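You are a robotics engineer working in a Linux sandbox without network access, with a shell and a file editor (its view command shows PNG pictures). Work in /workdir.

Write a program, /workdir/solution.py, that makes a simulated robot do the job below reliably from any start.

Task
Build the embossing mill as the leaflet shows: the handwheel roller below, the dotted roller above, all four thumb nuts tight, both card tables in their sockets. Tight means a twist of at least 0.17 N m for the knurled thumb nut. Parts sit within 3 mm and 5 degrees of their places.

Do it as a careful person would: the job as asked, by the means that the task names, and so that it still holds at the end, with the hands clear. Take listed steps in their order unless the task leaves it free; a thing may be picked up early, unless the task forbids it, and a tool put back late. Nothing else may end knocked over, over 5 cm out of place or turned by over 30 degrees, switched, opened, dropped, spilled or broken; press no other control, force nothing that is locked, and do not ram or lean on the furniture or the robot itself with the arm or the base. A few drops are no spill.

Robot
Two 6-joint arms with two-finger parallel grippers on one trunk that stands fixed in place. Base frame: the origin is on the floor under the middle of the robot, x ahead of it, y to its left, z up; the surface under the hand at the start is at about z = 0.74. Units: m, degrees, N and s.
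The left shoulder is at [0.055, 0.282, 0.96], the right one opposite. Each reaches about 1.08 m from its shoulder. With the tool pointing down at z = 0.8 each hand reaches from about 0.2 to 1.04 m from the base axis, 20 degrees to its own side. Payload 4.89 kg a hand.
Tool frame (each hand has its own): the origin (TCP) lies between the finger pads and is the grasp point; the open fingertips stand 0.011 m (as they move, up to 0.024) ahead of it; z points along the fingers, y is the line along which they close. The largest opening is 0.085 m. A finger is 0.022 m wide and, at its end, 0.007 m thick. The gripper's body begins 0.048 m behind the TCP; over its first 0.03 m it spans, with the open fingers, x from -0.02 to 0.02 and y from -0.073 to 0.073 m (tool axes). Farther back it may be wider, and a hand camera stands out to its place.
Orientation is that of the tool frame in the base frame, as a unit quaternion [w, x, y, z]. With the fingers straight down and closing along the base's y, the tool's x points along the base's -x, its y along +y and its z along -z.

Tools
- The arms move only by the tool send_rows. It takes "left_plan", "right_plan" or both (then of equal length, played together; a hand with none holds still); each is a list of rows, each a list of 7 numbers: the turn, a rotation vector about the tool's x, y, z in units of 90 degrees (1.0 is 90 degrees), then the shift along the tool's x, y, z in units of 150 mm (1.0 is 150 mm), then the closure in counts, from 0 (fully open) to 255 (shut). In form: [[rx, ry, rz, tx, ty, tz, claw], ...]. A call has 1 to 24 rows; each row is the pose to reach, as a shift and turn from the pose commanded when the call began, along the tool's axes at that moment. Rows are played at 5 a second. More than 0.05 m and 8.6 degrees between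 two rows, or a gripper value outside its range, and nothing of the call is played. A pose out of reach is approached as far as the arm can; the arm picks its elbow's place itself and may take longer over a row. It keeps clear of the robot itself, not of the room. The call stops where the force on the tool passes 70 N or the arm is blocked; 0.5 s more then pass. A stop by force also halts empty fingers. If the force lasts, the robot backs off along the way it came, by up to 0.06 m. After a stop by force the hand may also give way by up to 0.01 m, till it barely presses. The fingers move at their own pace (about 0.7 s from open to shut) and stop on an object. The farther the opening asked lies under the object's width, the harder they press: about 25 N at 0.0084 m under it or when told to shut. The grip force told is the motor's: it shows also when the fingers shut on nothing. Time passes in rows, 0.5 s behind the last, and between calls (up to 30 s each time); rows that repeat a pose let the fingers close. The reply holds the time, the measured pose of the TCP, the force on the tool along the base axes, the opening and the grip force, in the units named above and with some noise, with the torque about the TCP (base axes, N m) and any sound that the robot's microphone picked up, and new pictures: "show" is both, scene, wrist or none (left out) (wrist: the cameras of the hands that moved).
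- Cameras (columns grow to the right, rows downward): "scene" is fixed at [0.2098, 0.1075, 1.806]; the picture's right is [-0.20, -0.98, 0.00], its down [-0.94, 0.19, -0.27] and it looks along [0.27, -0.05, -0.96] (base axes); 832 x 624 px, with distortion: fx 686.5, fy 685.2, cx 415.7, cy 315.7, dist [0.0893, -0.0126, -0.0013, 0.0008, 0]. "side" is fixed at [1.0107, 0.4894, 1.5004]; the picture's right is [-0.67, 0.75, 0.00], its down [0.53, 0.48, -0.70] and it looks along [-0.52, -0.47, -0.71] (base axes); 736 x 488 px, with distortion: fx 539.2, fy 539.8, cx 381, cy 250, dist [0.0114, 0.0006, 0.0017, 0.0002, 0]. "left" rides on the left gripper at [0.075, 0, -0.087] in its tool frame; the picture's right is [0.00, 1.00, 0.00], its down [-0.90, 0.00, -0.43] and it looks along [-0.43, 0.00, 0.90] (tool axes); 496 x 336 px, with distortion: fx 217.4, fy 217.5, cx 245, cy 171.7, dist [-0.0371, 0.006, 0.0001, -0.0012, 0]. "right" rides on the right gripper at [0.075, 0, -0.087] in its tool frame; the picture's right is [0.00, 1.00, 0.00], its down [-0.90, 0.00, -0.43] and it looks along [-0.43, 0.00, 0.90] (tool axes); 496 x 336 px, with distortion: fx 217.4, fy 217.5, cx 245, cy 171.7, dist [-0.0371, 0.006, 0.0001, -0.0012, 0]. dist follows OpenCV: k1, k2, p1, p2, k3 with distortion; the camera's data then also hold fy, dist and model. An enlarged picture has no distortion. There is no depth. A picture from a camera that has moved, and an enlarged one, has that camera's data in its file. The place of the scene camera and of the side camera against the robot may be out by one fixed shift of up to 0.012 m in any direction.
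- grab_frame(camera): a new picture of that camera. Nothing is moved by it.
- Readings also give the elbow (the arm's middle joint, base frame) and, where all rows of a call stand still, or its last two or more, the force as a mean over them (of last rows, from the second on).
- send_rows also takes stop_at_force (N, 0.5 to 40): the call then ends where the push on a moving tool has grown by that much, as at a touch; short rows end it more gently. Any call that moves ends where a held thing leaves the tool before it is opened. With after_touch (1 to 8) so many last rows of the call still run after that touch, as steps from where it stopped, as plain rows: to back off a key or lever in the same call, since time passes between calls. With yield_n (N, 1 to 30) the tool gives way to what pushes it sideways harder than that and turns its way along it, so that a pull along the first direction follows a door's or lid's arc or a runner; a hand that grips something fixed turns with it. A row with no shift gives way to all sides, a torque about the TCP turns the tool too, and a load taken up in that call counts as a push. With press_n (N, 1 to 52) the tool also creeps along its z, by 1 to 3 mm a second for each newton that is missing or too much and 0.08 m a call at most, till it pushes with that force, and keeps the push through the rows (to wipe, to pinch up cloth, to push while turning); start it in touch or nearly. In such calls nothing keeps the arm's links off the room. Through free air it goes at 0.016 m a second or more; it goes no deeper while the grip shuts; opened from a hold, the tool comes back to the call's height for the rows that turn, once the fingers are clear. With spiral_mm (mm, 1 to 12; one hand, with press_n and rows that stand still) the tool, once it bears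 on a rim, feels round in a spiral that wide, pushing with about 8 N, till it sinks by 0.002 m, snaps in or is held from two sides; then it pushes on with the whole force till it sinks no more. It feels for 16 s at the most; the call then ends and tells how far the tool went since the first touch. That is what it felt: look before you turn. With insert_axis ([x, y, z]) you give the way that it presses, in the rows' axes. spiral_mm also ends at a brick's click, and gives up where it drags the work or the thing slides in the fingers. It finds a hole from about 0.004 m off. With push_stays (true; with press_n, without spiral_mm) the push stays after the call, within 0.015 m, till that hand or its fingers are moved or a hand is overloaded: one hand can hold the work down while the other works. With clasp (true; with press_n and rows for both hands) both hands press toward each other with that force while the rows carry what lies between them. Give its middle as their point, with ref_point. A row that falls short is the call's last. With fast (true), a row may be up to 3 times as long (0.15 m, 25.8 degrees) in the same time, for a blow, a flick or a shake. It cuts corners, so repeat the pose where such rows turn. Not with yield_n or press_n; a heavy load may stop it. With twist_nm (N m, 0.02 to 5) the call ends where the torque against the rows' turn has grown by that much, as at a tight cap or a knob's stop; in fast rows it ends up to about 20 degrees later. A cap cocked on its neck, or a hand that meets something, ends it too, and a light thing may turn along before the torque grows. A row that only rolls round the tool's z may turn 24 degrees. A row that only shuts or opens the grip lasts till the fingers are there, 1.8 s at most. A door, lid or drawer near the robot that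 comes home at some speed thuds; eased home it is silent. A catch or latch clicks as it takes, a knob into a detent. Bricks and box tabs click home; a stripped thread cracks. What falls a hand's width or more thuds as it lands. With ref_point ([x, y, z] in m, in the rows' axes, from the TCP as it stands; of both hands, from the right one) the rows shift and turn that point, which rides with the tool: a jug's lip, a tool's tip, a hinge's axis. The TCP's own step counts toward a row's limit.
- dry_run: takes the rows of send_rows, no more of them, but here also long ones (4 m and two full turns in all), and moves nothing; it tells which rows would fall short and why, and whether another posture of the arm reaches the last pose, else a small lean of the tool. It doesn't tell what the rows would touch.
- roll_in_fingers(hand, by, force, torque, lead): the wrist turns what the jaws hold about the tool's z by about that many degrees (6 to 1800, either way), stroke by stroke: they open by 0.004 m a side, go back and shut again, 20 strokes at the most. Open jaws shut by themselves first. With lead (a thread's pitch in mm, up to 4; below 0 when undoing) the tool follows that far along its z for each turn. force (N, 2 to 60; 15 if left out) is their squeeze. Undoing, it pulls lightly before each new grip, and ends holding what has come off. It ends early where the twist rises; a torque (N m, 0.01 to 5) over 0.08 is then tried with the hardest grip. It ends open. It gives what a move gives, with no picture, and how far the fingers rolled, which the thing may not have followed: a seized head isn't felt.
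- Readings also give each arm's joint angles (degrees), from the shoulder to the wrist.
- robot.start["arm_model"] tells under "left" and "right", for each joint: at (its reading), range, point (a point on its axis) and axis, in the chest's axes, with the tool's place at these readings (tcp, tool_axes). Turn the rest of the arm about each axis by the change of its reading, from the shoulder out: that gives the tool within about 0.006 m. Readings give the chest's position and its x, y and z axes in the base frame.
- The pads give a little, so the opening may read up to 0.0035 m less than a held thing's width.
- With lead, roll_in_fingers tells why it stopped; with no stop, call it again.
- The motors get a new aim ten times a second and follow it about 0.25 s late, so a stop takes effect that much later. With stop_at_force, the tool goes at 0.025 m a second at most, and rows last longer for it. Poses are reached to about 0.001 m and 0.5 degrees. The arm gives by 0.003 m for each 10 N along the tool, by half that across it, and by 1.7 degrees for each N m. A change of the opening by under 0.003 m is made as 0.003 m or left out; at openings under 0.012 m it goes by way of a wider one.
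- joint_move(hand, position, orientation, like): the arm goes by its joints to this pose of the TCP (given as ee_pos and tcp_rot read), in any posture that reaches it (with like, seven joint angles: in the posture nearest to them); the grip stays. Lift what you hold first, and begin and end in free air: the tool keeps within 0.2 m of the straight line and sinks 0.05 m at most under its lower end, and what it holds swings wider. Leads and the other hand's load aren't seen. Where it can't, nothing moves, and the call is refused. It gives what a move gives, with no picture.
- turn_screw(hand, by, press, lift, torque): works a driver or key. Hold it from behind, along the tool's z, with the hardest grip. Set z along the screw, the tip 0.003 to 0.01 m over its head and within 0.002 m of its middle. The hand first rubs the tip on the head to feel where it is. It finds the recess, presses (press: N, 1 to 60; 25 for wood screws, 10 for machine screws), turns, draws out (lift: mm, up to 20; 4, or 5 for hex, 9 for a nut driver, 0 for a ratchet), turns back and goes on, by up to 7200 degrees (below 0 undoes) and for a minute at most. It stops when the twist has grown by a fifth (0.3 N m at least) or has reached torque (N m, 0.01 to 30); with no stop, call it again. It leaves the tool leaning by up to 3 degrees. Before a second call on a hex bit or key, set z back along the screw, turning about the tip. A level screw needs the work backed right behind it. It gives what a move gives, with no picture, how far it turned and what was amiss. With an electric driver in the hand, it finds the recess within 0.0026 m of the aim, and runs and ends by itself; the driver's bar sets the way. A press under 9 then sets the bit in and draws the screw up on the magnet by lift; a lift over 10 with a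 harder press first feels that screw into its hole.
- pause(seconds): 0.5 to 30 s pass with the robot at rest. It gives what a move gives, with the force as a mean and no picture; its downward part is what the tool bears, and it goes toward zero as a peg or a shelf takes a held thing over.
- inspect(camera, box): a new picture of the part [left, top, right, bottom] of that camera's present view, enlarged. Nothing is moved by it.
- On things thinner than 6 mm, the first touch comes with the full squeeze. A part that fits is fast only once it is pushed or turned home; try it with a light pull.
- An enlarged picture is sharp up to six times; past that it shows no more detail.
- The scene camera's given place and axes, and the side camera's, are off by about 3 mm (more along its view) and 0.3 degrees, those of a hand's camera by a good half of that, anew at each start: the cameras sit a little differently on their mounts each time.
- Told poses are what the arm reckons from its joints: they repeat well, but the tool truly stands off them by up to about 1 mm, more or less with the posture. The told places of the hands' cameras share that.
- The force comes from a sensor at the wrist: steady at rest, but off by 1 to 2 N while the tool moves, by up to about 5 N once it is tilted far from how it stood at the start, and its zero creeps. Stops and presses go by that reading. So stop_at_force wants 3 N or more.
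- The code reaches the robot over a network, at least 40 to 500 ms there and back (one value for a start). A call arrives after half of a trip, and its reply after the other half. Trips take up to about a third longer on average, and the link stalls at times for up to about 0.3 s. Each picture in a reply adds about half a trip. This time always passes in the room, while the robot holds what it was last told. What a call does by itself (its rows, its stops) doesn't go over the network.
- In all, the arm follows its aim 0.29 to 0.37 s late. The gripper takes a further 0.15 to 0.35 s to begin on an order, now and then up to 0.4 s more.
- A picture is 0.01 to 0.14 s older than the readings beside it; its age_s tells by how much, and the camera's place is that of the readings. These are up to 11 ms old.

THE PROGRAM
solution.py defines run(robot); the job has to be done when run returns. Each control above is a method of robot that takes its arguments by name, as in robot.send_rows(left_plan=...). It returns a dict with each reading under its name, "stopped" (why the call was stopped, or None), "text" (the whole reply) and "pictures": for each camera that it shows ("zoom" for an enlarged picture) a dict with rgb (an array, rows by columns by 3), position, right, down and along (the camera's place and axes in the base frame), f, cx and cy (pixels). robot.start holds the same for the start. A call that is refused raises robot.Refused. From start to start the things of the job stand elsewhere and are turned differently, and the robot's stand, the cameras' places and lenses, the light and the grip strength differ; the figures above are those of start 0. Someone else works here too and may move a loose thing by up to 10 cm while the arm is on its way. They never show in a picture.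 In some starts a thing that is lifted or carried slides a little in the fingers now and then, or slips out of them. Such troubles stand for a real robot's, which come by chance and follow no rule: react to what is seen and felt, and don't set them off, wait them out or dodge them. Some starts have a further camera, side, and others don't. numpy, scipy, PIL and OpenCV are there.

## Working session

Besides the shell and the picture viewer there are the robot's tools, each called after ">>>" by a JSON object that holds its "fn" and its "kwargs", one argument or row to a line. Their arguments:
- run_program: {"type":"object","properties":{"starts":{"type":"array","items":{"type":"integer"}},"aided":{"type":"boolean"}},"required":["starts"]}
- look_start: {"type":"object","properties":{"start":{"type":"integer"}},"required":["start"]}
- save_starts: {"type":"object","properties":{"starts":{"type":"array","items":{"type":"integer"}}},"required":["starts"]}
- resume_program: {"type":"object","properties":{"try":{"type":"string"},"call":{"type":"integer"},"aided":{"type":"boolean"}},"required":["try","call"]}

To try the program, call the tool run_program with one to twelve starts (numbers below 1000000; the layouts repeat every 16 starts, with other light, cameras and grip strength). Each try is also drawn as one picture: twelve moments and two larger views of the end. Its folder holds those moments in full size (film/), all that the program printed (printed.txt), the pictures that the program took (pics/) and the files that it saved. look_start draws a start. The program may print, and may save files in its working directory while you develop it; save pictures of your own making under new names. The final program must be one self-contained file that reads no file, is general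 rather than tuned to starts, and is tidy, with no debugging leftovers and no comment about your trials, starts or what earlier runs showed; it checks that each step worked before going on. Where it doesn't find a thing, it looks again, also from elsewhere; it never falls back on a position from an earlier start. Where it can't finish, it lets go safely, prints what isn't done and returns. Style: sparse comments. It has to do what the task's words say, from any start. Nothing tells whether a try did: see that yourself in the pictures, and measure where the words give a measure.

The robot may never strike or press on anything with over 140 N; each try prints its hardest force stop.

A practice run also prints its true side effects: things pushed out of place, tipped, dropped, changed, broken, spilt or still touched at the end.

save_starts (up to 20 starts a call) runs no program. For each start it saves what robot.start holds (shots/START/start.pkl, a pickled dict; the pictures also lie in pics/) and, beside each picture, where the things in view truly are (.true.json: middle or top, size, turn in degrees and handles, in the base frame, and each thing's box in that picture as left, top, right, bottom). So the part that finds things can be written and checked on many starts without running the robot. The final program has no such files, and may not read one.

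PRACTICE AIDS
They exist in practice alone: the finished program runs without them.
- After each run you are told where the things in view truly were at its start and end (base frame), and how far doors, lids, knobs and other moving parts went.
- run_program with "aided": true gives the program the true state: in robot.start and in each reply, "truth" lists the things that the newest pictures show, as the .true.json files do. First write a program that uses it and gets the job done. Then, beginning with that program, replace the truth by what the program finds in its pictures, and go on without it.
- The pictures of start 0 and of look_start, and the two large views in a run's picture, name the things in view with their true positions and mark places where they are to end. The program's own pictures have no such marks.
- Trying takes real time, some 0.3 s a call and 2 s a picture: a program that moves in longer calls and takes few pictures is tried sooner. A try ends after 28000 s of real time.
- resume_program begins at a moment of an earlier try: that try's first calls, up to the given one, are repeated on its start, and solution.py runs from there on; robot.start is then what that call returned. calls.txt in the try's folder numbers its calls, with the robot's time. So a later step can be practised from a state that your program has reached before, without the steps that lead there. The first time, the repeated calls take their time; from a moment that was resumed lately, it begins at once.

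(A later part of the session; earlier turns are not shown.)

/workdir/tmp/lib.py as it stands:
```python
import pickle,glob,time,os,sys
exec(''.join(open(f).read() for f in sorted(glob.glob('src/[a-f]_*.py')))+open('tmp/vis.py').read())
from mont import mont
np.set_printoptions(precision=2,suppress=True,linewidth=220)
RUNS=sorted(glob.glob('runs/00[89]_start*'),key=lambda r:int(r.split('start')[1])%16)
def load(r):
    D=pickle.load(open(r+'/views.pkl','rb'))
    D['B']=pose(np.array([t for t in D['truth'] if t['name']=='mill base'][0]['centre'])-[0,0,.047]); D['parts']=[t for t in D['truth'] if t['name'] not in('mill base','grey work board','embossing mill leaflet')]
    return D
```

```bash
cd /workdir && cat src/g_job.py; cat tmp/dev.py
```

```text
# ---------------------------------------------------------------- the job

TABLE_TOP, NUT_TORQUE = 0.74, 0.25


def spot_base(camera):
    """The pose of the green base as this camera sees it, or None."""
    lo, hi = np.array([0.1, -0.6, TABLE_TOP + 0.027]), np.array([1.1, 0.6, 0])
    top, filled = overhead([camera.picture()], lo, hi, 1000)
    green = cv2.morphologyEx(np.uint8(filled & (likeness(top.log, GREEN) > 0.5)), cv2.MORPH_OPEN, np.ones((5, 5)))
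    blobs = cv2.findContours(green, cv2.RETR_EXTERNAL, cv2.CHAIN_APPROX_SIMPLE)[0]
    for blob in sorted(blobs, key=cv2.contourArea, reverse=True)[:2]:
        (u, v), (w, h), spin = cv2.minAreaRect(blob)
        yaw = (90 - spin + 90 * (w > h)) % 180 - 90
        at = pose((lo[0] + u * MM, hi[1] - v * MM, TABLE_TOP + 9 * MM), turn(EZ, yaw))
        views, basis = [camera.picture(box(at[:3, 3] + 0.04 * EZ, (0.1, 0.1, 0.05)))], freedom((5, 5, 0), (0, 0, 2))
        at = polish(views, BASE, search(views, BASE, at, basis), basis)
        if support(views, BASE, at, slack=0.6)[0] > 0.35 and min(w, h) > 100:
            return at
    return None


class Job:
    def __init__(self, robot):
        self.robot, self.scene = robot, Camera(robot, "scene")
        self.arms = [Arm(robot, hand) for hand in HANDS]
        self.arm, self.drift, self.astray = self.arms[0], np.eye(4), False
        self.loose, self.doubts, self.built, self.cleared = [], [], [], []

    @property
    def site(self):
        return Site(self.arm.board, self.drift, self.built)

    def free_slots(self, kind):
        return [slot for slot in kind.slots if not any(slot is taken for _, taken in self.built)]

    # -------- moving about

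    def room(self, but=None):
        return Room(self.arm, self.site, [p for p in self.loose if p is not but])

    def travel(self, target):
        """Goes up, and across to the target or to a safe height over it."""
        arm = self.arm
        first, *rest = self.room().route(arm.at, target, arm.load)
        try:
            if gap(arm.at, first) > 5 * MM:
                arm.move(first, step=0.03)
        except Short:
            arm.move(shifted(arm.outward(first), 0.02 * EX), step=0.02)
        arm.move(*rest)

    def park(self):
        """Takes the hand out of the scene camera's way."""
        x, z = (0.76, 0.36) if self.scene.wide.eye[0] < 0.5 else (0.42, 0.48)
        aside = pose((x, self.arm.board[1, 3] + (0.52 if self.arm.side > 0 else -0.38), TABLE_TOP + z), DOWN)
        if gap(self.arm.at, aside) > 0.02:
            self.travel(aside)

    def use(self, arm):
        if arm is not self.arm:
            self.park()
            self.arm = arm

    def look(self, point, half, pitches=(-5, 30), distance=0.25, counts=(1, 1), yaws=(0, 45, -45, 90, -90, 135, -135)):
        """Pictures of a box from as many sides as there are pitches; none where the arm can't get there."""
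        arm, room, views = self.arm, self.room(), []
        for more, yaw in itertools.product((0, 0.05), yaws):
            tools = [arm.vantage(point, yaw * arm.side, pitch, distance + more) for pitch in pitches]
            if all(room.admits(t) and room.clearance(t, WIDEST) > 5 * MM for t in tools) and room.passable(tools):
                arm.opening = WIDEST
                for tool in tools:
                    self.travel(tool)
                    views += arm.tiles(point, half, counts)
                break
        return views

    # -------- finding things

    def find_base(self):
        for lift in (0, 0.1, 0.1):
            for arm in self.arms if lift else ():
                arm.move(shifted(arm.at, (0.05, 0, lift)))
            for camera in [self.scene] + self.arms:
                seen = spot_base(camera)
                if seen is not None:
                    return seen, camera
        raise Trouble("the base isn't to be seen")

    def begin(self):
        """Finds the base, and measures by it how each camera truly sits."""
        seen, camera = self.find_base()
        for arm in self.arms:
            arm.board = seen
        for arm in self.arms[::-1]:
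            self.use(arm)
            middle, views = arm.board[:3, 3] + 0.04 * EZ, []
            for yaw, pitch in ((-85, 0), (-85, 40), (0, 45), (85, 40), (85, 0)):
                views += self.look(middle, (0.058, 0.083, 0.04), [pitch], yaws=(yaw, 0.7 * yaw, 0.4 * yaw))
            if len(views) < 3:
                raise Trouble("the base is out of reach")
            arm.board, arm.mount = calibrate(views, BASE, search(views, BASE, seen, freedom((7, 7, 2), (0, 0, 1))))
            if support(views, BASE, arm.board, slack=0.5)[0] < 0.3:
                raise Trouble("the base doesn't look as it should")
        self.park()
        seen = seen if camera is self.scene else spot_base(self.scene)
        if seen is not None:
            told = self.scene.wide.told
            self.scene.mount = inv(told) @ shifted(told, self.arm.board[:3, 3] - seen[:3, 3])

    def note_base(self, base):
        moved = inv(self.arm.board) @ base
        self.drift = pose(moved[:3, 3] * (1, 1, 0), turn(EZ, heading(moved[:3, 0])))

    def lacks(self, kind):
        return sum(p.kind is kind and p.score > SURE for p in self.loose) < len(self.free_slots(kind))

    def survey(self, thorough=False):
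        """Finds the loose parts with the scene camera, and with the hands' cameras where that won't do."""
        def collect():
            finders = [Finder(views, self.site, point - half, point + half) for views, point, half in sights]
            self.loose = gather(finders, {k: len(self.free_slots(k)) for k in KINDS if self.free_slots(k)}, self.doubts)

        self.park()
        middle = self.arm.board[:3, 3] + (-0.045, 0, 0.012)
        sights = [(self.scene.tiles(middle, (0.255, 0.52, 0), (2, 4)), middle, np.array([0.23, 0.49, 0]))]
        collect()
        if thorough or any(map(self.lacks, KINDS)):
            for arm in sorted(self.arms, key=lambda a: a is not self.arm):
                self.use(arm)
                for y, width in ((0.1, 0.13), (0.35, 0.2)):
                    point, half = middle + y * arm.side * EY, np.array([0.23, width, 0])
                    views = self.look(point, half + (0.03, 0.03, 0), [0], 0.38, (2, 2))
                    sights += [(views, point, half)] if views else []
            collect()

    def search_mill(self, kind):
        """Looks for a part that has come to lie on the mill itself."""
        middle = self.site.base[:3, 3] + 0.04 * EZ
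        views = self.look(middle, (0.09, 0.125, 0.04), distance=0.27, counts=(1, 2))
        if views:
            hints = [self.site.base @ shifted(s, EZ * up) for s in self.free_slots(kind) for up in (0, kind.rise)]
            others = [p for p in self.loose if p.score > SURE]
            part = identify(views, self.site, kind, middle, np.array([0.075, 0.105, 0]), others, hints)
            if part.score > 0.43:
                self.loose = [p for p in self.loose if self.site.possible(p, [part])] + [part._replace(score=1.0)]

    def search(self, kind, troubles):
        """Finds everything anew, looking the harder the more often that was needed."""
        self.park()
        seen = spot_base(self.scene)
        if seen is not None and (gap(seen, self.site.base) > 3 * MM or angle(seen, self.site.base) > 2):
            self.note_base(seen)
        self.survey(thorough=troubles % 3 == 2)
        if self.astray or self.lacks(kind):
            self.search_mill(kind)
        self.astray = False
        tables = [p for p in self.loose if p.kind is TABLE and p.score > SURE and all(gap(p.at, c) > 0.02 for c in self.cleared)]
        if kind is NUT and troubles > 1 and tables and not any(p.kind is NUT and p.score > SURE for p in self.loose):
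            self.move_aside(min(tables, key=lambda p: min((gap(p.at, d.at) for d in self.doubts), default=0)))
            self.doubts = []
            self.survey()

    def examine(self, rough):
        """Looks at a part from close by. Gives its exact pose, and corrects those of its neighbours."""
        kind, point, site = rough.kind, rough.at[:3, 3], self.site
        half = max(1.25 * kind.shape.size + 0.008, 0.04)
        views = self.look(point, (half, half, 0))
        if not views:
            return None
        others = [p for p in self.loose if p is not rough]
        part = identify(views, site, kind, point, np.array([0.03, 0.03, 0]), [p for p in others if p.score > SURE], [rough.at])
        self.doubts.append(rough._replace(score=0.2 if part.score < SURE else 0.02))
        if part.score < SURE:
            raise Trouble(f"the {kind.name} isn't where it seemed to be")
        self.loose, covers = [part], site.covers([part])
        for other in others:
            if support(views, other.kind.shape, other.at, covers)[1] > 60:
                fit = refit(views, other.kind, other.at, freedom((2, 2, 3), (4, 4, 2)), covers)
                other = other._replace(at=fit.at) if fit.score > 0.45 else other
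            self.loose += [other] if site.possible(other, [part]) else []
        return part

    def sight_base(self, views, covers):
        """The base's pose as these views show it."""
        site = self.site
        basis = freedom((0.5, 0.5, 0.25), (0, 0, 0.1))
        base = polish(views, BASE, site.base, basis, site.covers()[1:] + covers, (1.2, 1, 0.7, 0.5, 0.3, 0.2, 0.2))
        self.note_base(base)
        return base

    # -------- handling

    def pick(self, part, plan):
        arm, kind, width = self.arm, part.kind, plan.grasp.width
        before = part.at @ plan.grasp.at @ pose((0, 0, -0.045))
        self.travel(before)
        arm.opening = plan.opening
        arm.move(before)
        views = [arm.picture(apply(part.at, 1.3 * kind.skin))]
        fit = refit(views, kind, part.at, freedom((0.7, 0.7, 0.1), (0, 0, 0.3)), self.site.covers())
        if fit.score < 0.33 or gap(fit.at, part.at) > 2.5 * MM:
            raise Trouble(f"the {kind.name} has moved")
        tool = fit.at @ plan.grasp.at
        if arm.move(tool, step=0.005, stop_at_force=6) and gap(arm.at, tool) > 2.5 * MM:
            raise Trouble(f"the fingers met something on their way to the {kind.name}")
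        arm.jaws(width - 10 * MM)
        if not arm.holds(width):
            raise Trouble(f"the fingers missed the {kind.name}")
        arm.load, self.astray = Load(kind, inv(arm.at) @ fit.at, width), True
        self.loose = [p for p in self.loose if p is not part]
        if arm.move(shifted(arm.at, EZ * 0.015), step=0.005, stop_at_force=18):
            self.let_go()
            raise Trouble(f"the {kind.name} doesn't come free")

    def feel_load(self):
        """Measures how the part sits in the fingers. Gives the picture."""
        arm, (kind, held, width) = self.arm, self.arm.load
        if not arm.holds(width):
            raise Trouble(f"the {kind.name} has slipped out")
        at, axes = arm.at @ held, arm.at[:3, :3]
        views = [arm.picture(apply(at, 1.1 * kind.skin + 4 * MM * np.sign(kind.skin)))]
        calm = refit(views, kind, at, freedom((0.7, 0.4, 0.25), (0.3, 0.7, 0.3), axes))
        slid = [refit(views, kind, at, freedom((4, 0.4, 4), (1, 6, 0.5), axes)) for _ in range(3)]
        fit = max(slid + [calm], key=lambda f: f.score * (1.2 if f is calm else 1))
        if fit.score < 0.3:
            raise Trouble(f"the {kind.name} doesn't sit in the fingers as it should")
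        arm.load = Load(kind, inv(arm.at) @ fit.at, width)
        return views[0]

    def aim(self, goal):
        """Measures the held part and the base from one place. Gives the tool pose that seats the part."""
        arm, close = self.arm, self.feel_load()
        view = arm.picture(box(apply(self.site.base, goal[:3, 3] * (0.5, 0.5, 0) + 0.04 * EZ), (0.06, 0.07, 0.03)))
        view.pose = close.pose
        return self.sight_base([view], [(arm.load.kind.shape, arm.at @ arm.load.held, MM)]) @ goal @ inv(arm.load.held)

    def lower(self, seat, spiral):
        """Brings the load down till the tool is at this height. Tells whether it got there."""
        arm, kind = self.arm, self.arm.load.kind
        if kind.entry < 0.02:
            arm.move(shifted(arm.at, EZ * (seat - 0.5 * MM - arm.at[2, 3])), step=MM, stop_at_force=4)
        before = np.inf
        while seat + 1.8 * MM < arm.at[2, 3] < before - MM and arm.holds(arm.load.width):
            before = arm.at[2, 3]
            arm.press(kind.push, spiral)
        return arm.at[2, 3] <= seat + 1.8 * MM

    def let_go(self):
        arm = self.arm
        arm.jaws(release(arm.load.width if arm.load else arm.read("width")))
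        arm.load = None
        arm.move(arm.at @ pose((0, 0, -0.035)), step=0.015)

    def insert(self, goal):
        """Sets the held part on its place; goal is its pose on the base."""
        arm, kind = self.arm, self.arm.load.kind
        self.travel(self.site.base @ goal @ inv(arm.load.held))
        for spiral in (3, 4, 5):
            seated, room = self.aim(goal), self.room()
            if room.clearance(seated, arm.load.width) < -3 * MM or not room.admits(seated):
                raise Trouble(f"the {kind.name} has turned in the fingers")
            arm.move(shifted(seated, EZ * (kind.entry + 5 * MM)), step=0.01)
            seated = self.aim(goal)
            arm.move(shifted(seated, EZ * (kind.entry + 3 * MM)))
            if self.lower(seated[2, 3], spiral):
                return self.let_go()
            arm.move(shifted(arm.at, EZ * (seated[2, 3] + kind.entry + 6 * MM - arm.at[2, 3])), step=0.005)
        raise Trouble(f"the {kind.name} doesn't go into its place")

    def lay_down(self, goal, above=0.012):
        arm, (kind, held, _) = self.arm, self.arm.load
        tool = goal @ inv(held)
        self.travel(tool)
        arm.move(shifted(tool, EZ * above), step=0.03)
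        arm.move(shifted(tool, -EZ * above / 2), step=MM, stop_at_force=4)
        self.loose.append(Part(kind, arm.at @ held, 1.0))
        self.let_go()
        self.astray = False

    def clear_hand(self):
        """Lays down what the hand still holds, and opens it."""
        arm = self.arm
        if arm.load and arm.holds(arm.load.width):
            (kind, held, width), room = arm.load, self.room()
            plan = room.plan(kind, None, room.spots(kind), [Grasp(inv(held), width, 0)])
            if plan:
                return self.lay_down(plan.goal, 0.025)
            arm.move(shifted(arm.at, -EZ * 0.12), step=2 * MM, stop_at_force=4)
        if arm.load or arm.read("finger_force") > 5:
            self.let_go()

    def tighten(self, slot):
        """Turns the nut that sits on this stud till it is tight."""
        arm, width, seat = self.arm, NUT.grasps[0].width, self.site.base @ slot
        upright = [swing(arm.at[:3, 2], -EZ) @ arm.at[:3, :3], DOWN]
        above = min((pose(seat[:3, 3] + 0.06 * EZ, rot) for rot in upright), key=lambda t: not arm.reaches(t))
        arm.opening, self.astray = release(width), True
        self.travel(above)
        views = [arm.picture(box(seat[:3, 3], 0.022))]
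        nut = refit(views, NUT, shifted(seat, EZ * NUT.rise), freedom((0.2, 0.2, 2), 0))
        rise = nut.at[2, 3] - seat[2, 3]
        if nut.score < 0.35 or rise > NUT.rise + 4 * MM:
            raise Trouble("the thumb nut doesn't sit on its stud")
        lowest = seat[2, 3] + fingertip(width) - 3 * MM
        arm.move(pose((*seat[:2, 3], lowest + np.clip(rise, 0, NUT.rise)), above[:3, :3]), step=0.005, stop_at_force=6)
        for _ in range(5):
            lead = 1.0 if arm.at[2, 3] > lowest + MM else 0.1
            arm.reply = self.robot.roll_in_fingers(hand=arm.name, by=1200, force=15, torque=NUT_TORQUE, lead=lead)
            if "rose to the torque" in arm.reply["text"]:
                return self.let_go()
        self.let_go()
        raise Trouble("the thumb nut doesn't get tight")

    def seen_in_place(self, kind, slot):
        """Whether the present view, or else a look from two sides, shows the part on its place."""
        place, half = self.site.base @ slot, np.abs(kind.skin).max(0)
        views = [self.arm.picture(box(place[:3, 3], 1.2 * half + 5 * MM))]
        for again in (True, False):
            fit = refit(views, kind, place, freedom((0.5, 0.5, 1), 0.4), self.site.covers())
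            if fit.score > 0.35 and kind.sits(fit.at, place):
                return True
            if again:
                views = self.look(place[:3, 3], np.maximum(half, (0.05, 0.05, 0.01))) or views
                place = self.sight_base(views, [(kind.shape, place, MM)]) @ slot
        return False

    # -------- the steps

    def approach(self, part):
        """Examines a part with each arm that can, the nearer one first."""
        side = part.at[1, 3] - self.arm.board[1, 3] + 0.04 * self.arm.side
        for arm in sorted(self.arms, key=lambda a: -a.side * side):
            self.use(arm)
            found = self.examine(part)
            if found:
                part = found
                yield part

    def set_down_free(self, part, chance=0.0):
        """Takes a part to a free spot, as nearly upright as can be. Tells whether there was a way."""
        plan = self.room(part).plan(part.kind, part.at, self.room().spots(part.kind), part.kind.grasps, chance)
        if plan:
            self.pick(part, plan)
            self.travel(plan.goal @ inv(self.arm.load.held))
            self.feel_load()
            self.lay_down(plan.goal)
            self.cleared.append(plan.goal)
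        return bool(plan)

    def move_aside(self, part):
        if not any(self.set_down_free(p) for p in self.approach(part)):
            raise Trouble(f"the {part.kind.name} is in the way")

    def carry_home(self, part, chance):
        """Takes a part to one of its places, if there is a good way. Gives that place."""
        kind, base, side = part.kind, self.site.base, self.arm.side
        slots = sorted(self.free_slots(kind), key=lambda s: -s[1, 3] * side)
        for slot in slots:
            if kind.sits(part.at, base @ slot, kind.rise):
                self.loose = [p for p in self.loose if p is not part]
                return slot
        goals = [(3.0 * (s[1, 3] * side < 0), base @ shifted(s, EZ * kind.rise) @ t) for s in slots[:2] for t in kind.twins]
        plan = self.room(part).plan(kind, part.at, goals, kind.grasps, chance)
        if not plan or plan.cost > 70:
            return None
        self.pick(part, plan)
        self.insert(inv(base) @ plan.goal)
        return min(slots, key=lambda s: gap(base @ s, plan.goal))

    def fit_one(self, kind, chance):
        """Fits one part of this kind, or brings it or what blocks it to a better place."""
        def liking(p):
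            near = (p.at[1, 3] - self.arm.board[1, 3]) * self.arm.side > -0.04
            return p.score + 0.1 * near * (p.score > SURE + 0.08) + 0.01 * chance * RNG.random()

        part = max((p for p in self.loose if p.kind is kind), key=liking, default=None)
        if part is None:
            raise Trouble(f"no {kind.name} is to be seen")
        for part in self.approach(part):
            slot = self.carry_home(part, chance)
            if slot is not None:
                if kind is NUT:
                    self.tighten(slot)
                self.travel(self.arm.at)
                if not self.seen_in_place(kind, slot):
                    raise Trouble(f"the {kind.name} isn't on its place")
                self.built.append((kind, slot))
                self.astray = False
                return
            if self.set_down_free(part, chance):
                return
        others = [(p.kind.shape.distance(apply(inv(p.at) @ part.at, kind.skin)).min(), p) for p in self.loose if p is not part]
        room, nearest = min(others, key=lambda o: o[0] + 0.002 * chance * RNG.random(), default=(np.inf, None))
        if room > 0.06:
            raise Trouble(f"there is no way to take the {kind.name}")
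        self.move_aside(nearest)

    def fit_all(self, kind):
        troubles, troubled = 0, False
        for _ in range(len(kind.slots) + 16):
            try:
                if troubled:
                    self.clear_hand()
                    self.search(kind, troubles)
                self.fit_one(kind, np.clip(4.0 * (troubles - 1), 0, 12))
                troubled = False
            except (Trouble, self.robot.Refused) as why:
                print(f"{why}; trying again")
                troubles, troubled = troubles + 1, True
            if not self.free_slots(kind):
                return
        raise Trouble(f"the {kind.name} couldn't be fitted")

    def build(self):
        self.begin()
        self.survey()
        for kind in KINDS:
            self.fit_all(kind)

    def retire(self):
        if self.arm.board is not None:
            self.clear_hand()
            self.park()


def run(robot):
    job = Job(robot)
    for step in (job.build, job.retire):
        try:
            step()
        except (Trouble, robot.Refused) as why:
            print(f"stopped: {why}")
    missing = [kind.name for kind in KINDS for _ in job.free_slots(kind)]
    print(f"not done: {', '.join(missing)}" if missing else "all parts are fitted and the nuts are tight")


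# ================================================================ DEV
import pickle, sys, time, traceback
np.set_printoptions(precision=1, suppress=True, linewidth=220)
DEV = dict(log=None, job=None, rec=None, depth=0)


def log(*a):
    rec = DEV['rec']
    print(f"{len(rec.calls):4d} {rec.clock:6.0f} " + ' ' * DEV['depth'], *a, file=DEV['log'], flush=True)


def show(t):
    job = DEV['job']
    base = job.arm.board if job.arm.board is not None else np.eye(4)
    t = inv(base) @ t
    return f"{t[:3, 3] * 1000} z{t[:3, 2] * 57.3} h{heading(t[:3, 1]):.1f}"


def brief(v):
    if isinstance(v, Part): return f"<{v.kind.name} {show(v.at)} s{v.score:.2f}>"
    if isinstance(v, Plan): return f"<cost {v.cost:.0f} w{v.grasp.width * 1000:.0f}/{(v.opening or 0) * 1000:.0f} at{v.grasp.at[:3, 3] * 1000} tilt{tilt(v.goal @ v.grasp.at):.0f} goal {show(v.goal)}>"
    if isinstance(v, (Kind, Arm)): return v.name
    if isinstance(v, np.ndarray) and v.shape == (4, 4): return show(v) if v[2, 3] > 0.5 else f"{v[:3, 3] * 1000}"
    if isinstance(v, (float, np.floating)): return f"{v:.4f}"
    if isinstance(v, (bool, int, str, np.bool_)) or v is None: return str(v)
    return '.'


class Rec:
    def __init__(self, robot):
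        self.r, self.start, self.Refused, self.calls, self.clock = robot, robot.start, robot.Refused, [], 0

    def __getattr__(self, name):
        def call(**kw):
            try:
                o = getattr(self.r, name)(**kw)
            except self.Refused as e:
                self.calls.append((name, kw, str(e)))
                log('REFUSED', name, str(e)[:300])
                raise
            slim = dict(o)
            slim['pictures'] = {k: {a: b for a, b in p.items() if a != 'rgb'} for k, p in o.get('pictures', {}).items()}
            self.calls.append((name, kw, slim))
            self.clock = o.get('clock', self.clock)
            if name == 'dry_run':
                if 'fall short' in o['text']: log('- dry', o['text'][:130])
            elif name not in ('inspect', 'grab_frame'):
                h = kw.get('hand') or ('left' if 'left_plan' in kw else 'right' if 'right_plan' in kw else DEV['job'].arm.name)
                at = pose(o[h + '_ee_pos'], Rotation.from_quat(np.roll(o[h + '_tcp_rot'], -1)).as_matrix())
                opts = {k: v for k, v in kw.items() if not k.endswith('plan') and k not in ('hand', 'insert_axis')}
                extra = [l for l in o['text'].split('\n') if not l.startswith(('clock', 'left_', 'right_', 'chest ', 'left joints', 'right joints')) and l != o['stopped']]
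                log('-', name[:4], h[0], len(kw.get(h + '_plan', [])), opts or '', show(at), f"w{o[h + '_width'] * 1000:.1f} g{o[h + '_finger_force']:.0f}",
                    np.array(o[h + '_force']), (o['stopped'] or '')[:90], *[l[:250] for l in extra])
            return o
        return call


def traced(owner, name):
    f = getattr(owner, name)

    def g(self, *a, **kw):
        log(name, *map(brief, a))
        DEV['depth'] += 1
        t0 = time.process_time()
        try:
            out = f(self, *a, **kw)
        except Trouble as e:
            log('TROUBLE', name, e)
            raise
        finally:
            DEV['depth'] -= 1
        if out is not None or name == 'plan':
            log('=', name, brief(out), f"cpu {time.process_time() - t0:.1f}")
        if name == 'survey':
            for p in self.loose: log('   ', brief(p))
        if name == 'begin':
            for arm in self.arms: log('   base', arm.board[:3, 3] * 1000, round(heading(arm.board[:3, 0]), 2), 'mount', arm.mount[:3, 3] * 1000)
        if name == 'aim':
            log('   drift', self.drift[:2, 3] * 1000, round(heading(self.drift[:3, 0]), 2), DEV.get('sup'))
        if name == 'feel_load':
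            log('   held', self.arm.load.held[:3, 3] * 1000, np.degrees(Rotation.from_matrix(self.arm.load.held[:3, :3]).as_rotvec()))
        return out
    setattr(owner, name, g)


for _n in [n for n in vars(Job) if n in ('begin survey examine pick feel_load aim lower insert lay_down seen_in_place tighten fit_one '
                                          'clear_hand search search_mill move_aside set_down_free').split()]:
    traced(Job, _n)
traced(Room, 'plan')
_refit, _init, _run, _print = refit, Job.__init__, run, print


def refit(views, kind, at, *a, **kw):
    out, who = _refit(views, kind, at, *a, **kw), sys._getframe(1).f_code.co_name
    if who == '<genexpr>' or who == '<listcomp>': who = sys._getframe(2).f_code.co_name
    if who not in ('identify', 'fitted', 'gather', 'examine'):
        log('  fit', who, f"s{out.score:.2f} d{(out.at[:3, 3] - at[:3, 3]) * 1000} a{angle(at, out.at):.1f}")
    return out


def _job_init(self, robot):
    _init(self, robot)
    DEV['job'] = self


Job.__init__ = _job_init


def run(robot):
    DEV['log'], DEV['rec'] = DEV['log'] or open('log.txt', 'w'), Rec(robot)
    try:
        _run(DEV['rec'])
    except Exception:
        traceback.print_exc(file=DEV['log'])
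        print(traceback.format_exc()[-500:])
    finally:
        DEV['log'].flush()
        if DEV['log'] is not sys.stdout:
            pickle.dump(dict(start=robot.start, calls=DEV['rec'].calls), open('rec.pkl', 'wb'))
        print('clock', DEV['rec'].clock, 'calls', len(DEV['rec'].calls))


class Abort(Exception):
    pass


_search, _sight, _identify = Job.search, Job.sight_base, identify


def _limited(self, *a):
    DEV['n'] = DEV.get('n', 0) + 1
    if DEV['n'] > LIMIT:
        raise Abort('too many troubles')
    return _search(self, *a)


def _sighted(self, views, covers):
    base = _sight(self, views, covers)
    DEV['sup'] = np.round(support(views, BASE, base, self.site.covers()[1:] + covers), 2).tolist()
    return base


def identify(*a):
    out = _identify(*a)
    log('  identified', brief(out))
    return out


Job.search, Job.sight_base = _limited, _sighted
LIMIT = 9
```

```bash
cd /workdir && cat tmp/ex_torque.py; ls runs/ runs/015*; cat runs/015*/printed.txt | cut -c1-260 | head -90
```

```text
import numpy as np
np.set_printoptions(precision=3, suppress=True, linewidth=200)
def run(robot):
    h = 'right'; o = robot.start; f = open('log.txt', 'w')
    def send(rows, tag, **kw):
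        nonlocal o
        o = robot.send_rows(**{h + '_plan': [[0, 0, a / 90, 0, 0, z / 150, c] for a, z, c in rows]}, **kw)
        print(tag, o['clock'], np.array(o[h + '_ee_pos']) * 1000, 'j', o[h + '_joint angles'][-1], 'w', o[h + '_width'], o[h + '_finger_force'], np.array(o[h + '_force']), np.array(o[h + '_ft_torque']), (o['stopped'] or '')[:120], file=f, flush=True)
    j = lambda: o[h + '_joint angles'][-1]
    OPEN, SHUT = 163, 225
    def sweep(a, step): 
        n = int(abs(a) / step) + 1
        return [a * (i + 1) / n for i in range(n)]
    j0 = j(); send([(10, 0, OPEN)] * 2, 'sign'); s = np.sign(j() - j0); total = 0
    def back():
        a = (-150 * s - j()) * s
        send([(0, 0, OPEN)] + [(x, 0, OPEN) for x in sweep(a, 23.5)] + [(a, 0, OPEN)] * 2, 'back'); send([(0, 0, SHUT)], 'shut')
    for k in range(7):
        back(); j0 = j()
        send([(x, x / 360, SHUT) for x in sweep(295, 23.5)], 'turn', twist_nm=0.15); total += abs(j() - j0)
        print('total', total, file=f)
        if o['stopped']: break
    back()
    for k in range(40):
        step = 10 if abs(o[h + '_ft_torque'][2]) < 0.05 else 4
        send([(step, 0, SHUT)] * 2, 'fine')
    back(); send([(x, 0, SHUT) for x in sweep(120, 6)], 'slow', twist_nm=0.2)
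    back(); send([(x, 0, SHUT) for x in sweep(280, 23)], 'quick', twist_nm=0.15)
    back(); send([(x, 0, 255) for x in sweep(40, 3)], 'slow255')
    send([(0, 0, 255)] * 4, 'hold')
    send([(0, 0, OPEN)], 'open'); send([(0, 0, SHUT)], 'shut')
    for k in range(12): send([(-1.5 if k < 5 else -6, 0, SHUT)] * 2, 'undo')
runs/:
002_start0
004_start0
005_start1
006_start15
007_start13
007_start2
007_start4
007_start9
008_start19
008_start25
009_start32
009_start34
009_start36
009_start37
009_start38
009_start39
009_start40
009_start42
009_start43
009_start44
009_start45
009_start46
010_start113
010_start121
010_start130
011_start113
012_start129
012_start144
012_start146
012_start147
012_start149
012_start157
013_start113
013_start130
014_start160
014_start162
014_start163
014_start164
014_start165
014_start172
014_start173
014_start174
015_start165

runs/015_start165:
calls.txt
film
film.png
log.txt
printed.txt
solution.py
```

```bash
cd /workdir && cat tmp/rl.py tmp/replay.py tmp/t23.py; ls tmp
```

```text
exec(open('tmp/lib.py').read())
exec(open('src/g_job.py').read())
exec(open('tmp/replay.py').read())
import re
def started(r):
    """Job after begin(), from a recorded try (cached calibration)."""
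    r=glob.glob('runs/'+r.replace('_','_start'))[0]; F=Fake(r); job=Job(F)
    if not os.path.exists(r+'/cal.pkl'):
        job.begin(); pickle.dump((None,job.scene.mount,[(a.board,a.mount) for a in job.arms]),open(r+'/cal.pkl','wb'))
    _,job.scene.mount,arms=pickle.load(open(r+'/cal.pkl','rb'))
    for a,(b,m) in zip(job.arms,arms): a.board,a.mount=b,m
    return job,F
def view(job,F,call):
    n,kw,o=F.calls[call-1]; cam=job.scene if kw['camera']=='scene' else job.arms[HANDS.index(kw['camera'])]
    v=View(F.reply(call-1)['pictures']['zoom'],cam.mount)
    if cam is not job.scene:
        job.arm=cam
        cam.reply=[c[2] for c in F.calls[:call] if c[0] not in('inspect','dry_run') and isinstance(c[2],dict)][-1]
        v.covers=[(gripper_shape(cam.read('width')),cam.at,MM)]
    return v
def surveys(F):
    s=[i+1 for i,c in enumerate(F.calls) if c[0]=='inspect' and c[1]['camera']=='scene']
    return [c for c in s if all(c+k in s for k in range(8)) and c+8 not in s]
def examines(r,name):
    job,F=started(r)
    for l in open(F.r+'/log.txt'):
        m=re.match(r' *(\d+) +\d+ +examine <(%s) \[([^\]]*)\]'%name,l)
        if not m: continue
        c=int(m.group(1)); cs=[i+1 for i in range(c,min(c+6,len(F.calls))) if F.calls[i][0]=='inspect' and F.calls[i][1]['camera']!='scene'][:2]
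        if len(cs)==2:
            vs=[view(job,F,i) for i in cs]
            yield c,vs,job.arm.board,np.array(m.group(3).split(),float)
def sheet(ims,cols,scale=1):
    ims=ims+[ims[0]*0]*(-len(ims)%cols)
    cv2.imwrite('tmp/a.jpg',cv2.resize(np.vstack([np.hstack(ims[i:i+cols]) for i in range(0,len(ims),cols)]),None,fx=scale,fy=scale,interpolation=cv2.INTER_AREA))
"""Fake robot that replays a recorded try."""
import pickle,glob,cv2,numpy as np
class Done(BaseException): pass
class Fake:
    class Refused(Exception): pass
    def __init__(s,r,upto=10**9):
        D=pickle.load(open(r+'/rec.pkl','rb')); s.start,s.calls,s.i,s.r,s.upto=D['start'],D['calls'],0,r,upto
        files=sorted((f for f in glob.glob(r+'/pics/*.png') if '/000_' not in f),key=lambda f:int(f.split('/')[-1].split('_')[0]))
        keys=[(i,k) for i,(n,kw,o) in enumerate(s.calls) if isinstance(o,dict) for k in sorted(o['pictures'])]
        s.files=dict(zip(keys,files))
    def file(s,call): return [f for (i,k),f in s.files.items() if i==call-1][0]
    def reply(s,i):
        name,kw,o=s.calls[i]; o=dict(o)
        o['pictures']={k:dict(p,rgb=cv2.imread(s.files[i,k])[...,::-1].copy()) for k,p in o['pictures'].items()}
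        return o
    def __getattr__(s,name):
        def call(**kw):
            if s.i>=min(len(s.calls),s.upto) or s.calls[s.i][0]!=name: raise Done(s.i)
            s.i+=1
            if isinstance(s.calls[s.i-1][2],str): raise s.Refused(s.calls[s.i-1][2])
            return s.reply(s.i-1)
        return call
exec(open('tmp/rl.py').read())
for r in sys.argv[1:]:
    for c,vs,B,p in examines(r,'thumb nut'):
        t0=time.time(); site=Site(B,built=[(k,s) for k in KINDS[:5] for s in k.slots])
        f=identify(vs,site,NUT,apply(B,p*MM),np.array([.03,.03,0]),[])
        sup=[support([v],NUT.shape,f.at,site.covers())[0] for v in vs]
        col=np.median(np.vstack([v.sample(v.log,v.project(apply(f.at,NUT.skin*.8))[None])[0] for v in vs]),0)
        print(r,c,apply(inv(B),f.at[:3,3]).round(4)*1000,'tilt',round(between(f.at[:3,2],EZ)),'S',round(f.score,2),np.array(sup),'col',round(colour_match(vs,NUT,f.at),2),np.r_[-np.diff(col),col[1]],'kn',round(knurled(vs,f.at),2),round(time.time()-t0),flush=True)
        pickle.dump((vs,B,f.at),open(f'tmp/nut_{r}_{c}.pkl','wb'))
a.jpg
b.jpg
bad25_look12_0.jpg
bad32_look13_0.jpg
bad42_look11_0.jpg
bad42_look13_0.jpg
bad45_look13_0.jpg
bad46_look10_0.jpg
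bad46_look11_0.jpg
dev.py
ex3.py
ex4.py
ex5.py
ex6.py
ex7.py
ex8.py
ex_torque.py
exlib.py
lib.py
m0.jpg
m1.jpg
m2.jpg
m3.jpg
meas.py
models0.py
mont.py
nut_014_160_256.pkl
nut_014_160_292.pkl
nut_014_160_326.pkl
nut_014_160_359.pkl
nut_014_160_436.pkl
nut_014_164_282.pkl
nut_014_164_315.pkl
nut_014_164_349.pkl
nut_014_164_393.pkl
nut_014_165_303.pkl
nut_014_165_338.pkl
nut_014_165_417.pkl
nut_014_165_431.pkl
nut_014_165_509.pkl
nut_014_165_524.pkl
nut_014_165_541.pkl
nut_014_165_584.pkl
nut_014_165_626.pkl
nut_014_165_674.pkl
nut_014_165_753.pkl
nut_014_172_281.pkl
nut_014_172_314.pkl
nut_014_172_349.pkl
nut_014_172_382.pkl
nut_014_173_297.pkl
nut_014_173_332.pkl
nut_014_173_366.pkl
nut_014_173_426.pkl
nut_014_173_443.pkl
nut_014_173_477.pkl
nut_014_173_519.pkl
nut_014_173_536.pkl
nut_014_173_553.pkl
nut_014_173_595.pkl
nut_014_174_373.pkl
nut_014_174_407.pkl
nut_014_174_440.pkl
nut_014_174_473.pkl
nut_014_174_479.pkl
nut_014_174_499.pkl
nut_014_174_577.pkl
nut_014_174_610.pkl
nut_014_174_635.pkl
nut_014_174_694.pkl
nut_014_174_726.pkl
nut_014_174_758.pkl
o1
o1.txt
o2
o2.txt
o22a.txt
ortho.py
replay.py
rl.py
src_ctx3
sv_008_start19.pkl
sv_008_start25.pkl
sv_009_start32.pkl
sv_009_start34.pkl
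sv_009_start36.pkl
sv_009_start37.pkl
sv_009_start38.pkl
sv_009_start39.pkl
sv_009_start40.pkl
sv_009_start42.pkl
sv_009_start43.pkl
sv_009_start44.pkl
sv_009_start45.pkl
sv_009_start46.pkl
sv_010_start113.pkl
sv_010_start121.pkl
sv_010_start130.pkl
sv_012_start129.pkl
sv_012_start144.pkl
sv_012_start146.pkl
sv_012_start147.pkl
sv_012_start149.pkl
sv_012_start157.pkl
t1.py
t10.py
t11.py
t12.py
t13.py
t14.py
t15.py
t16.py
t17.py
t18.py
t19.py
t2.py
t20.py
t21.py
t22.py
t23.py
t24.py
t25.py
t3.py
t4.py
t5.py
t6.py
t7.py
t8.py
t9.py
top012_144.jpg
top012_147.jpg
top012_157.jpg
top19.jpg
top25.jpg
top32.jpg
top34.jpg
top36.jpg
top37.jpg
top38.jpg
top39.jpg
top40.jpg
top42.jpg
top43.jpg
top44.jpg
top45.jpg
top46.jpg
vis.py
```

```bash
cd /workdir && cut -c1-200 runs/015_start165/log.txt | awk 'NR<12 || NR>26' | head -120
```

```text
sign 572.8 [609.3 -29.1 861.9] j 33.6 w 0.0312 0.1 [-0.1  0.2  0.3] [-0.02 -0.04  0.01] 
back 575.8 [609.2 -29.  861.7] j -150.0 w 0.0312 0.1 [ 0.3 -0.2 -0.2] [0.05 0.02 0.  ] 
shut 577.1 [609.3 -30.2 861.8] j -150.0 w 0.0216 20.5 [ 0.4 -2.9  0.3] [-0.03  0.02 -0.01] 
turn 580.4 [609.4 -30.2 861.1] j 145.2 w 0.0211 21.1 [ 1.4 -3.6 -0.1] [ 0.04 -0.03  0.02] 
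total 295.2
back 584.7 [609.  -29.4 861.2] j -150.3 w 0.0307 0.1 [0.  0.  0.2] [ 0.   -0.04  0.01] 
shut 586.1 [609.1 -30.1 861.1] j -150.3 w 0.0216 20.6 [-0.5 -2.6  0.3] [-0.08 -0.04  0.03] 
turn 589.4 [609.3 -30.3 860.4] j 145.0 w 0.0216 20.8 [-1.1 -3.9  0.3] [-0.04  0.    0.02] 
total 590.5
back 594.0 [609.3 -28.9 859.9] j -150.3 w 0.0307 0.0 [ 0.5 -0.3  0.2] [0.06 0.02 0.02] 
shut 595.4 [609.3 -29.9 860.1] j -150.3 w 0.0216 20.9 [-0.6 -2.6 -0.1] [-0.14 -0.04  0.03] 
shut 631.3 [609.4 -29.8 857.1] j -150.3 w 0.0211 20.8 [-0.4 -2.3  0.3] [-0.09 -0.11  0.  ] 
turn 634.6 [609.4 -29.9 856.8] j 144.7 w 0.0211 20.4 [ 1.2 -2.9  0. ] [ 0.   -0.01  0.04] 
total 2066.1000000000004
back 638.9 [609.2 -28.9 856.5] j -149.9 w 0.0307 0.2 [-0.1  0.  -0.1] [ 0.01 -0.05  0.01] 
shut 640.3 [609.1 -29.8 856.6] j -149.9 w 0.0216 20.8 [-0.5 -3.2  0.2] [-0.01 -0.01  0.03] 
fine 641.4 [609.2 -29.7 856.6] j -139.9 w 0.0216 21.1 [-2.8 -2.   0.2] [ 0.01 -0.05  0.02] 
fine 642.5 [609.2 -29.6 856.6] j -129.7 w 0.0216 20.6 [-0.2  0.3 -0.6] [-0.05 -0.07  0.02] 
fine 643.6 [609.2 -29.6 856.6] j -119.7 w 0.0216 20.6 [-0.6  0.1  0.1] [-0.02 -0.08  0.03] 
fine 644.7 [609.3 -29.5 856.5] j -109.9 w 0.0216 20.8 [ 0.2  0.2 -0.3] [-0.05 -0.01  0.01] 
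fine 645.8 [609.4 -29.5 856.5] j -99.7 w 0.0216 21.0 [-0.6  0.   0. ] [-0.04 -0.12  0.04] 
fine 646.9 [609.4 -29.4 856.5] j -89.9 w 0.0216 21.0 [-0.2  0.3  0.1] [-0.04 -0.06  0.02] 
fine 648.0 [609.5 -29.4 856.5] j -79.8 w 0.0216 20.6 [ 0.1  0.4 -0.1] [-0.07  0.04  0.04] 
fine 649.1 [609.6 -29.4 856.4] j -69.9 w 0.0216 20.5 [0.3 0.3 0. ] [-0.02 -0.2   0.06] 
fine 650.2 [609.6 -29.4 856.4] j -66.0 w 0.0216 20.7 [0.4 0.3 0. ] [-0.02 -0.02  0.11] 
fine 651.4 [609.7 -29.3 856.3] j -62.2 w 0.0216 21.0 [0.1 0.3 0.2] [-0.1   0.01  0.13] 
fine 652.5 [609.7 -29.3 856.3] j -58.3 w 0.0216 20.3 [ 1.   0.6 -0.1] [-0.09  0.08  0.17] 
fine 653.5 [609.7 -29.3 856.3] j -54.4 w 0.0216 20.5 [ 0.1 -0.2  0. ] [0.07 0.01 0.17] 
fine 654.7 [609.7 -29.3 856.3] j -50.2 w 0.0216 20.9 [ 0.3  0.2 -0.1] [ 0.06 -0.04  0.18] 
fine 655.8 [609.9 -29.3 856.3] j -46.1 w 0.0221 21.2 [0.9 0.3 0.2] [-0.03  0.02  0.15] 
fine 656.9 [609.9 -29.2 856.3] j -42.1 w 0.0221 20.2 [-0.3 -0.2  0.1] [-0.01 -0.1   0.14] 
fine 658.0 [610.  -29.2 856.2] j -38.0 w 0.0221 20.7 [ 0.2  0.3 -0.2] [-0.04  0.    0.11] 
fine 659.1 [610.1 -29.2 856.2] j -34.1 w 0.0216 20.7 [-0.3  0.1  0.2] [-0.03 -0.03  0.07] 
fine 660.2 [609.8 -29.5 856.3] j -29.8 w 0.0216 20.6 [ 1.4 -2.1  0. ] [-0.04 -0.06  0.01] 
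fine 661.3 [610.1 -29.1 856.3] j -20.4 w 0.0216 20.8 [ 3.   0.9 -0.3] [ 0.09 -0.15  0.16] 
fine 662.4 [609.8 -29.5 856.3] j -16.2 w 0.0221 20.6 [ 1.1 -2.2  0.1] [-0.03  0.01  0.15] 
fine 663.5 [610.2 -29.3 856.3] j -12.0 w 0.0221 20.5 [ 2.1 -1.7 -0.2] [-0.15 -0.13  0.14] 
fine 664.6 [609.9 -29.5 856.4] j -7.8 w 0.0221 20.7 [ 1.6 -2.1  0.2] [-0.11 -0.08  0.11] 
fine 665.8 [610.1 -29.3 856.3] j -3.9 w 0.0221 21.1 [ 1.7 -1.6 -0.4] [-0.18 -0.15  0.06] 
fine 666.9 [609.9 -29.6 856.3] j 0.1 w 0.0216 20.9 [ 2.2 -2.1 -0.7] [-0.08 -0.08  0.01] 
fine 668.0 [609.7 -29.6 856.3] j 9.9 w 0.0216 20.2 [ 1.5 -2.8  0.8] [-0.08 -0.1   0.21] 
fine 669.1 [609.5 -29.6 856.2] j 14.0 w 0.0216 20.6 [ 1.5 -2.   0.2] [-0.12 -0.02  0.19] 
fine 670.2 [609.2 -29.7 856.2] j 17.9 w 0.0221 20.9 [ 1.6 -2.8 -0.4] [-0.04 -0.03  0.15] 
fine 671.3 [609.6 -29.6 856.1] j 22.2 w 0.0221 20.8 [ 1.4 -3.3 -0.1] [-0.09 -0.05  0.11] 
fine 672.4 [609.4 -29.6 856.1] j 26.2 w 0.0221 20.8 [ 0.8 -2.6 -0.2] [-0.08 -0.06  0.07] 
fine 673.5 [609.3 -29.7 856.1] j 30.2 w 0.0216 20.5 [-2.  -2.3 -0.2] [0.05 0.02 0.  ] 
fine 674.6 [609.2 -29.6 856.1] j 39.6 w 0.0216 20.7 [-0.3 -0.1 -0.2] [ 0.   -0.09  0.23] 
fine 675.7 [609.2 -29.6 856.1] j 43.7 w 0.0216 20.6 [-0.1 -0.5  0.2] [-0.02  0.04  0.13] 
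fine 676.8 [609.2 -29.6 856.1] j 47.8 w 0.0221 21.0 [ 0.1 -0.1  0.1] [-0.02 -0.02  0.15] 
fine 677.9 [609.2 -29.5 856. ] j 51.9 w 0.0221 20.7 [ 0.6  0.3 -0.5] [-0.08  0.04  0.12] 
fine 679.0 [609.2 -29.5 856. ] j 55.9 w 0.0221 20.9 [0.4 0.4 0. ] [-0.08 -0.01  0.08] 
fine 680.1 [609.2 -29.5 856. ] j 60.0 w 0.0216 21.1 [ 0.   0.2 -0.2] [-0.06  0.    0.02] 
fine 681.3 [609.2 -29.4 856. ] j 69.6 w 0.0216 20.9 [ 0.  -0.1  0.2] [0.01 0.07 0.18] 
fine 682.4 [609.2 -29.4 856. ] j 73.8 w 0.0216 20.8 [0.4 0.4 0.1] [ 0.02 -0.1   0.14] 
fine 683.6 [609.2 -29.3 856. ] j 77.8 w 0.0221 20.9 [ 0.4  0.4 -0.2] [ 0.01 -0.13  0.15] 
fine 684.7 [609.2 -29.3 856. ] j 81.8 w 0.0221 20.5 [0.5 0.6 0.1] [-0.03 -0.03  0.13] 
back 688.5 [609.3 -29.1 856. ] j -149.4 w 0.0312 0.1 [ 0.1 -0.4 -0.4] [ 0.07 -0.03  0.01] 
shut 690.2 [609.3 -29.6 856.1] j -149.4 w 0.0216 20.9 [-0.2 -2.8  0. ] [-0.07 -0.06  0.02] 
slow 691.4 [609.2 -29.5 856.1] j -140.7 w 0.0216 21.5 [0.1 0.1 0.2] [-0.04 -0.01 -0.05] stopped in row 4 (right hand): the torque grew by the amount asked; the commanded pose is now the measured one
back 693.3 [609.2 -29.4 856.1] j -149.9 w 0.0307 0.0 [-0.5  0.5  0.1] [-0.06 -0.11  0.02] 
shut 694.6 [609.2 -29.5 856.2] j -149.8 w 0.0216 21.0 [-0.6  0.1  0.2] [-0.07 -0.09 -0.03] 
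quick 695.7 [609.2 -29.4 856.4] j -139.4 w 0.0216 20.4 [-0.3  0.7 -0.4] [-0.08 -0.04 -0.04] stopped in row 3 (right hand): the torque grew by the amount asked; the commanded pose is now the measured o
back 697.6 [609.2 -29.3 856.5] j -150.4 w 0.0307 0.0 [ 0.   0.1 -0.7] [ 0.02 -0.02  0.01] 
shut 699.0 [609.2 -29.4 856.5] j -150.4 w 0.0221 20.8 [ 0.  -0.5  0.2] [-0.03  0.02  0.01] 
slow255 702.5 [609.2 -29.1 856.4] j -111.1 w 0.0216 21.6 [ 0.  -0.1 -0.4] [ 0.02 -0.03  0.25] 
hold 704.0 [609.2 -29.1 856.4] j -110.8 w 0.0216 20.7 [-0.6 -0.4 -0.1] [ 0.08 -0.09  0.12] 
open 705.3 [609.2 -29.1 856.5] j -110.8 w 0.0307 0.0 [ 0.  -0.1 -0.4] [ 0.03 -0.03  0.02] 
shut 706.8 [609.1 -29.1 856.5] j -110.8 w 0.0216 20.8 [-0.9 -0.4  0.6] [ 0.05 -0.07  0.04] 
undo 707.9 [609.1 -29.1 856.5] j -111.9 w 0.0216 21.0 [ 0.8  0.4 -0.1] [ 0.   -0.02  0.01] 
undo 709.0 [609.1 -29.1 856.5] j -113.5 w 0.0216 21.0 [-0.9 -0.4  0.4] [ 0.04 -0.05 -0.02] 
undo 710.1 [609.1 -29.1 856.5] j -114.9 w 0.0211 20.5 [-0.5 -0.3  0.3] [ 0.05 -0.09 -0.05] 
undo 711.2 [609.1 -29.1 856.5] j -116.3 w 0.0211 21.0 [ 0.2  0.4 -0.1] [-0.02 -0.1  -0.05] 
undo 712.4 [609.1 -29.1 856.5] j -117.9 w 0.0211 20.5 [-0.4  0.1  0.3] [ 0.05 -0.12 -0.13] 
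undo 713.5 [609.  -29.2 856.5] j -123.9 w 0.0211 21.2 [-0.5 -0.8  0.3] [ 0.07  0.   -0.11] 
undo 714.6 [609.  -29.2 856.5] j -129.8 w 0.0211 20.6 [ 0.3 -0.2  0. ] [-0.06  0.   -0.05] 
undo 715.7 [609.  -29.3 856.5] j -135.8 w 0.0211 21.3 [-0.4 -0.4 -0.3] [ 0.13 -0.04 -0.04] 
undo 716.8 [609.  -29.3 856.6] j -141.9 w 0.0211 20.7 [ 0.   0.  -0.1] [-0.06 -0.06 -0.02] 
undo 717.9 [608.9 -29.4 856.6] j -148.1 w 0.0211 21.0 [-0.2 -0.3 -0.5] [ 0.12 -0.01  0.02] 
undo 719.0 [608.9 -29.5 856.6] j -154.1 w 0.0211 20.3 [-0.4 -0.6 -0.2] [ 0.07 -0.09  0.  ] 
undo 720.1 [608.9 -29.5 856.6] j -160.1 w 0.0211 21.0 [-0.1 -0.1 -0.3] [-0.01 -0.03  0.  ] 
```

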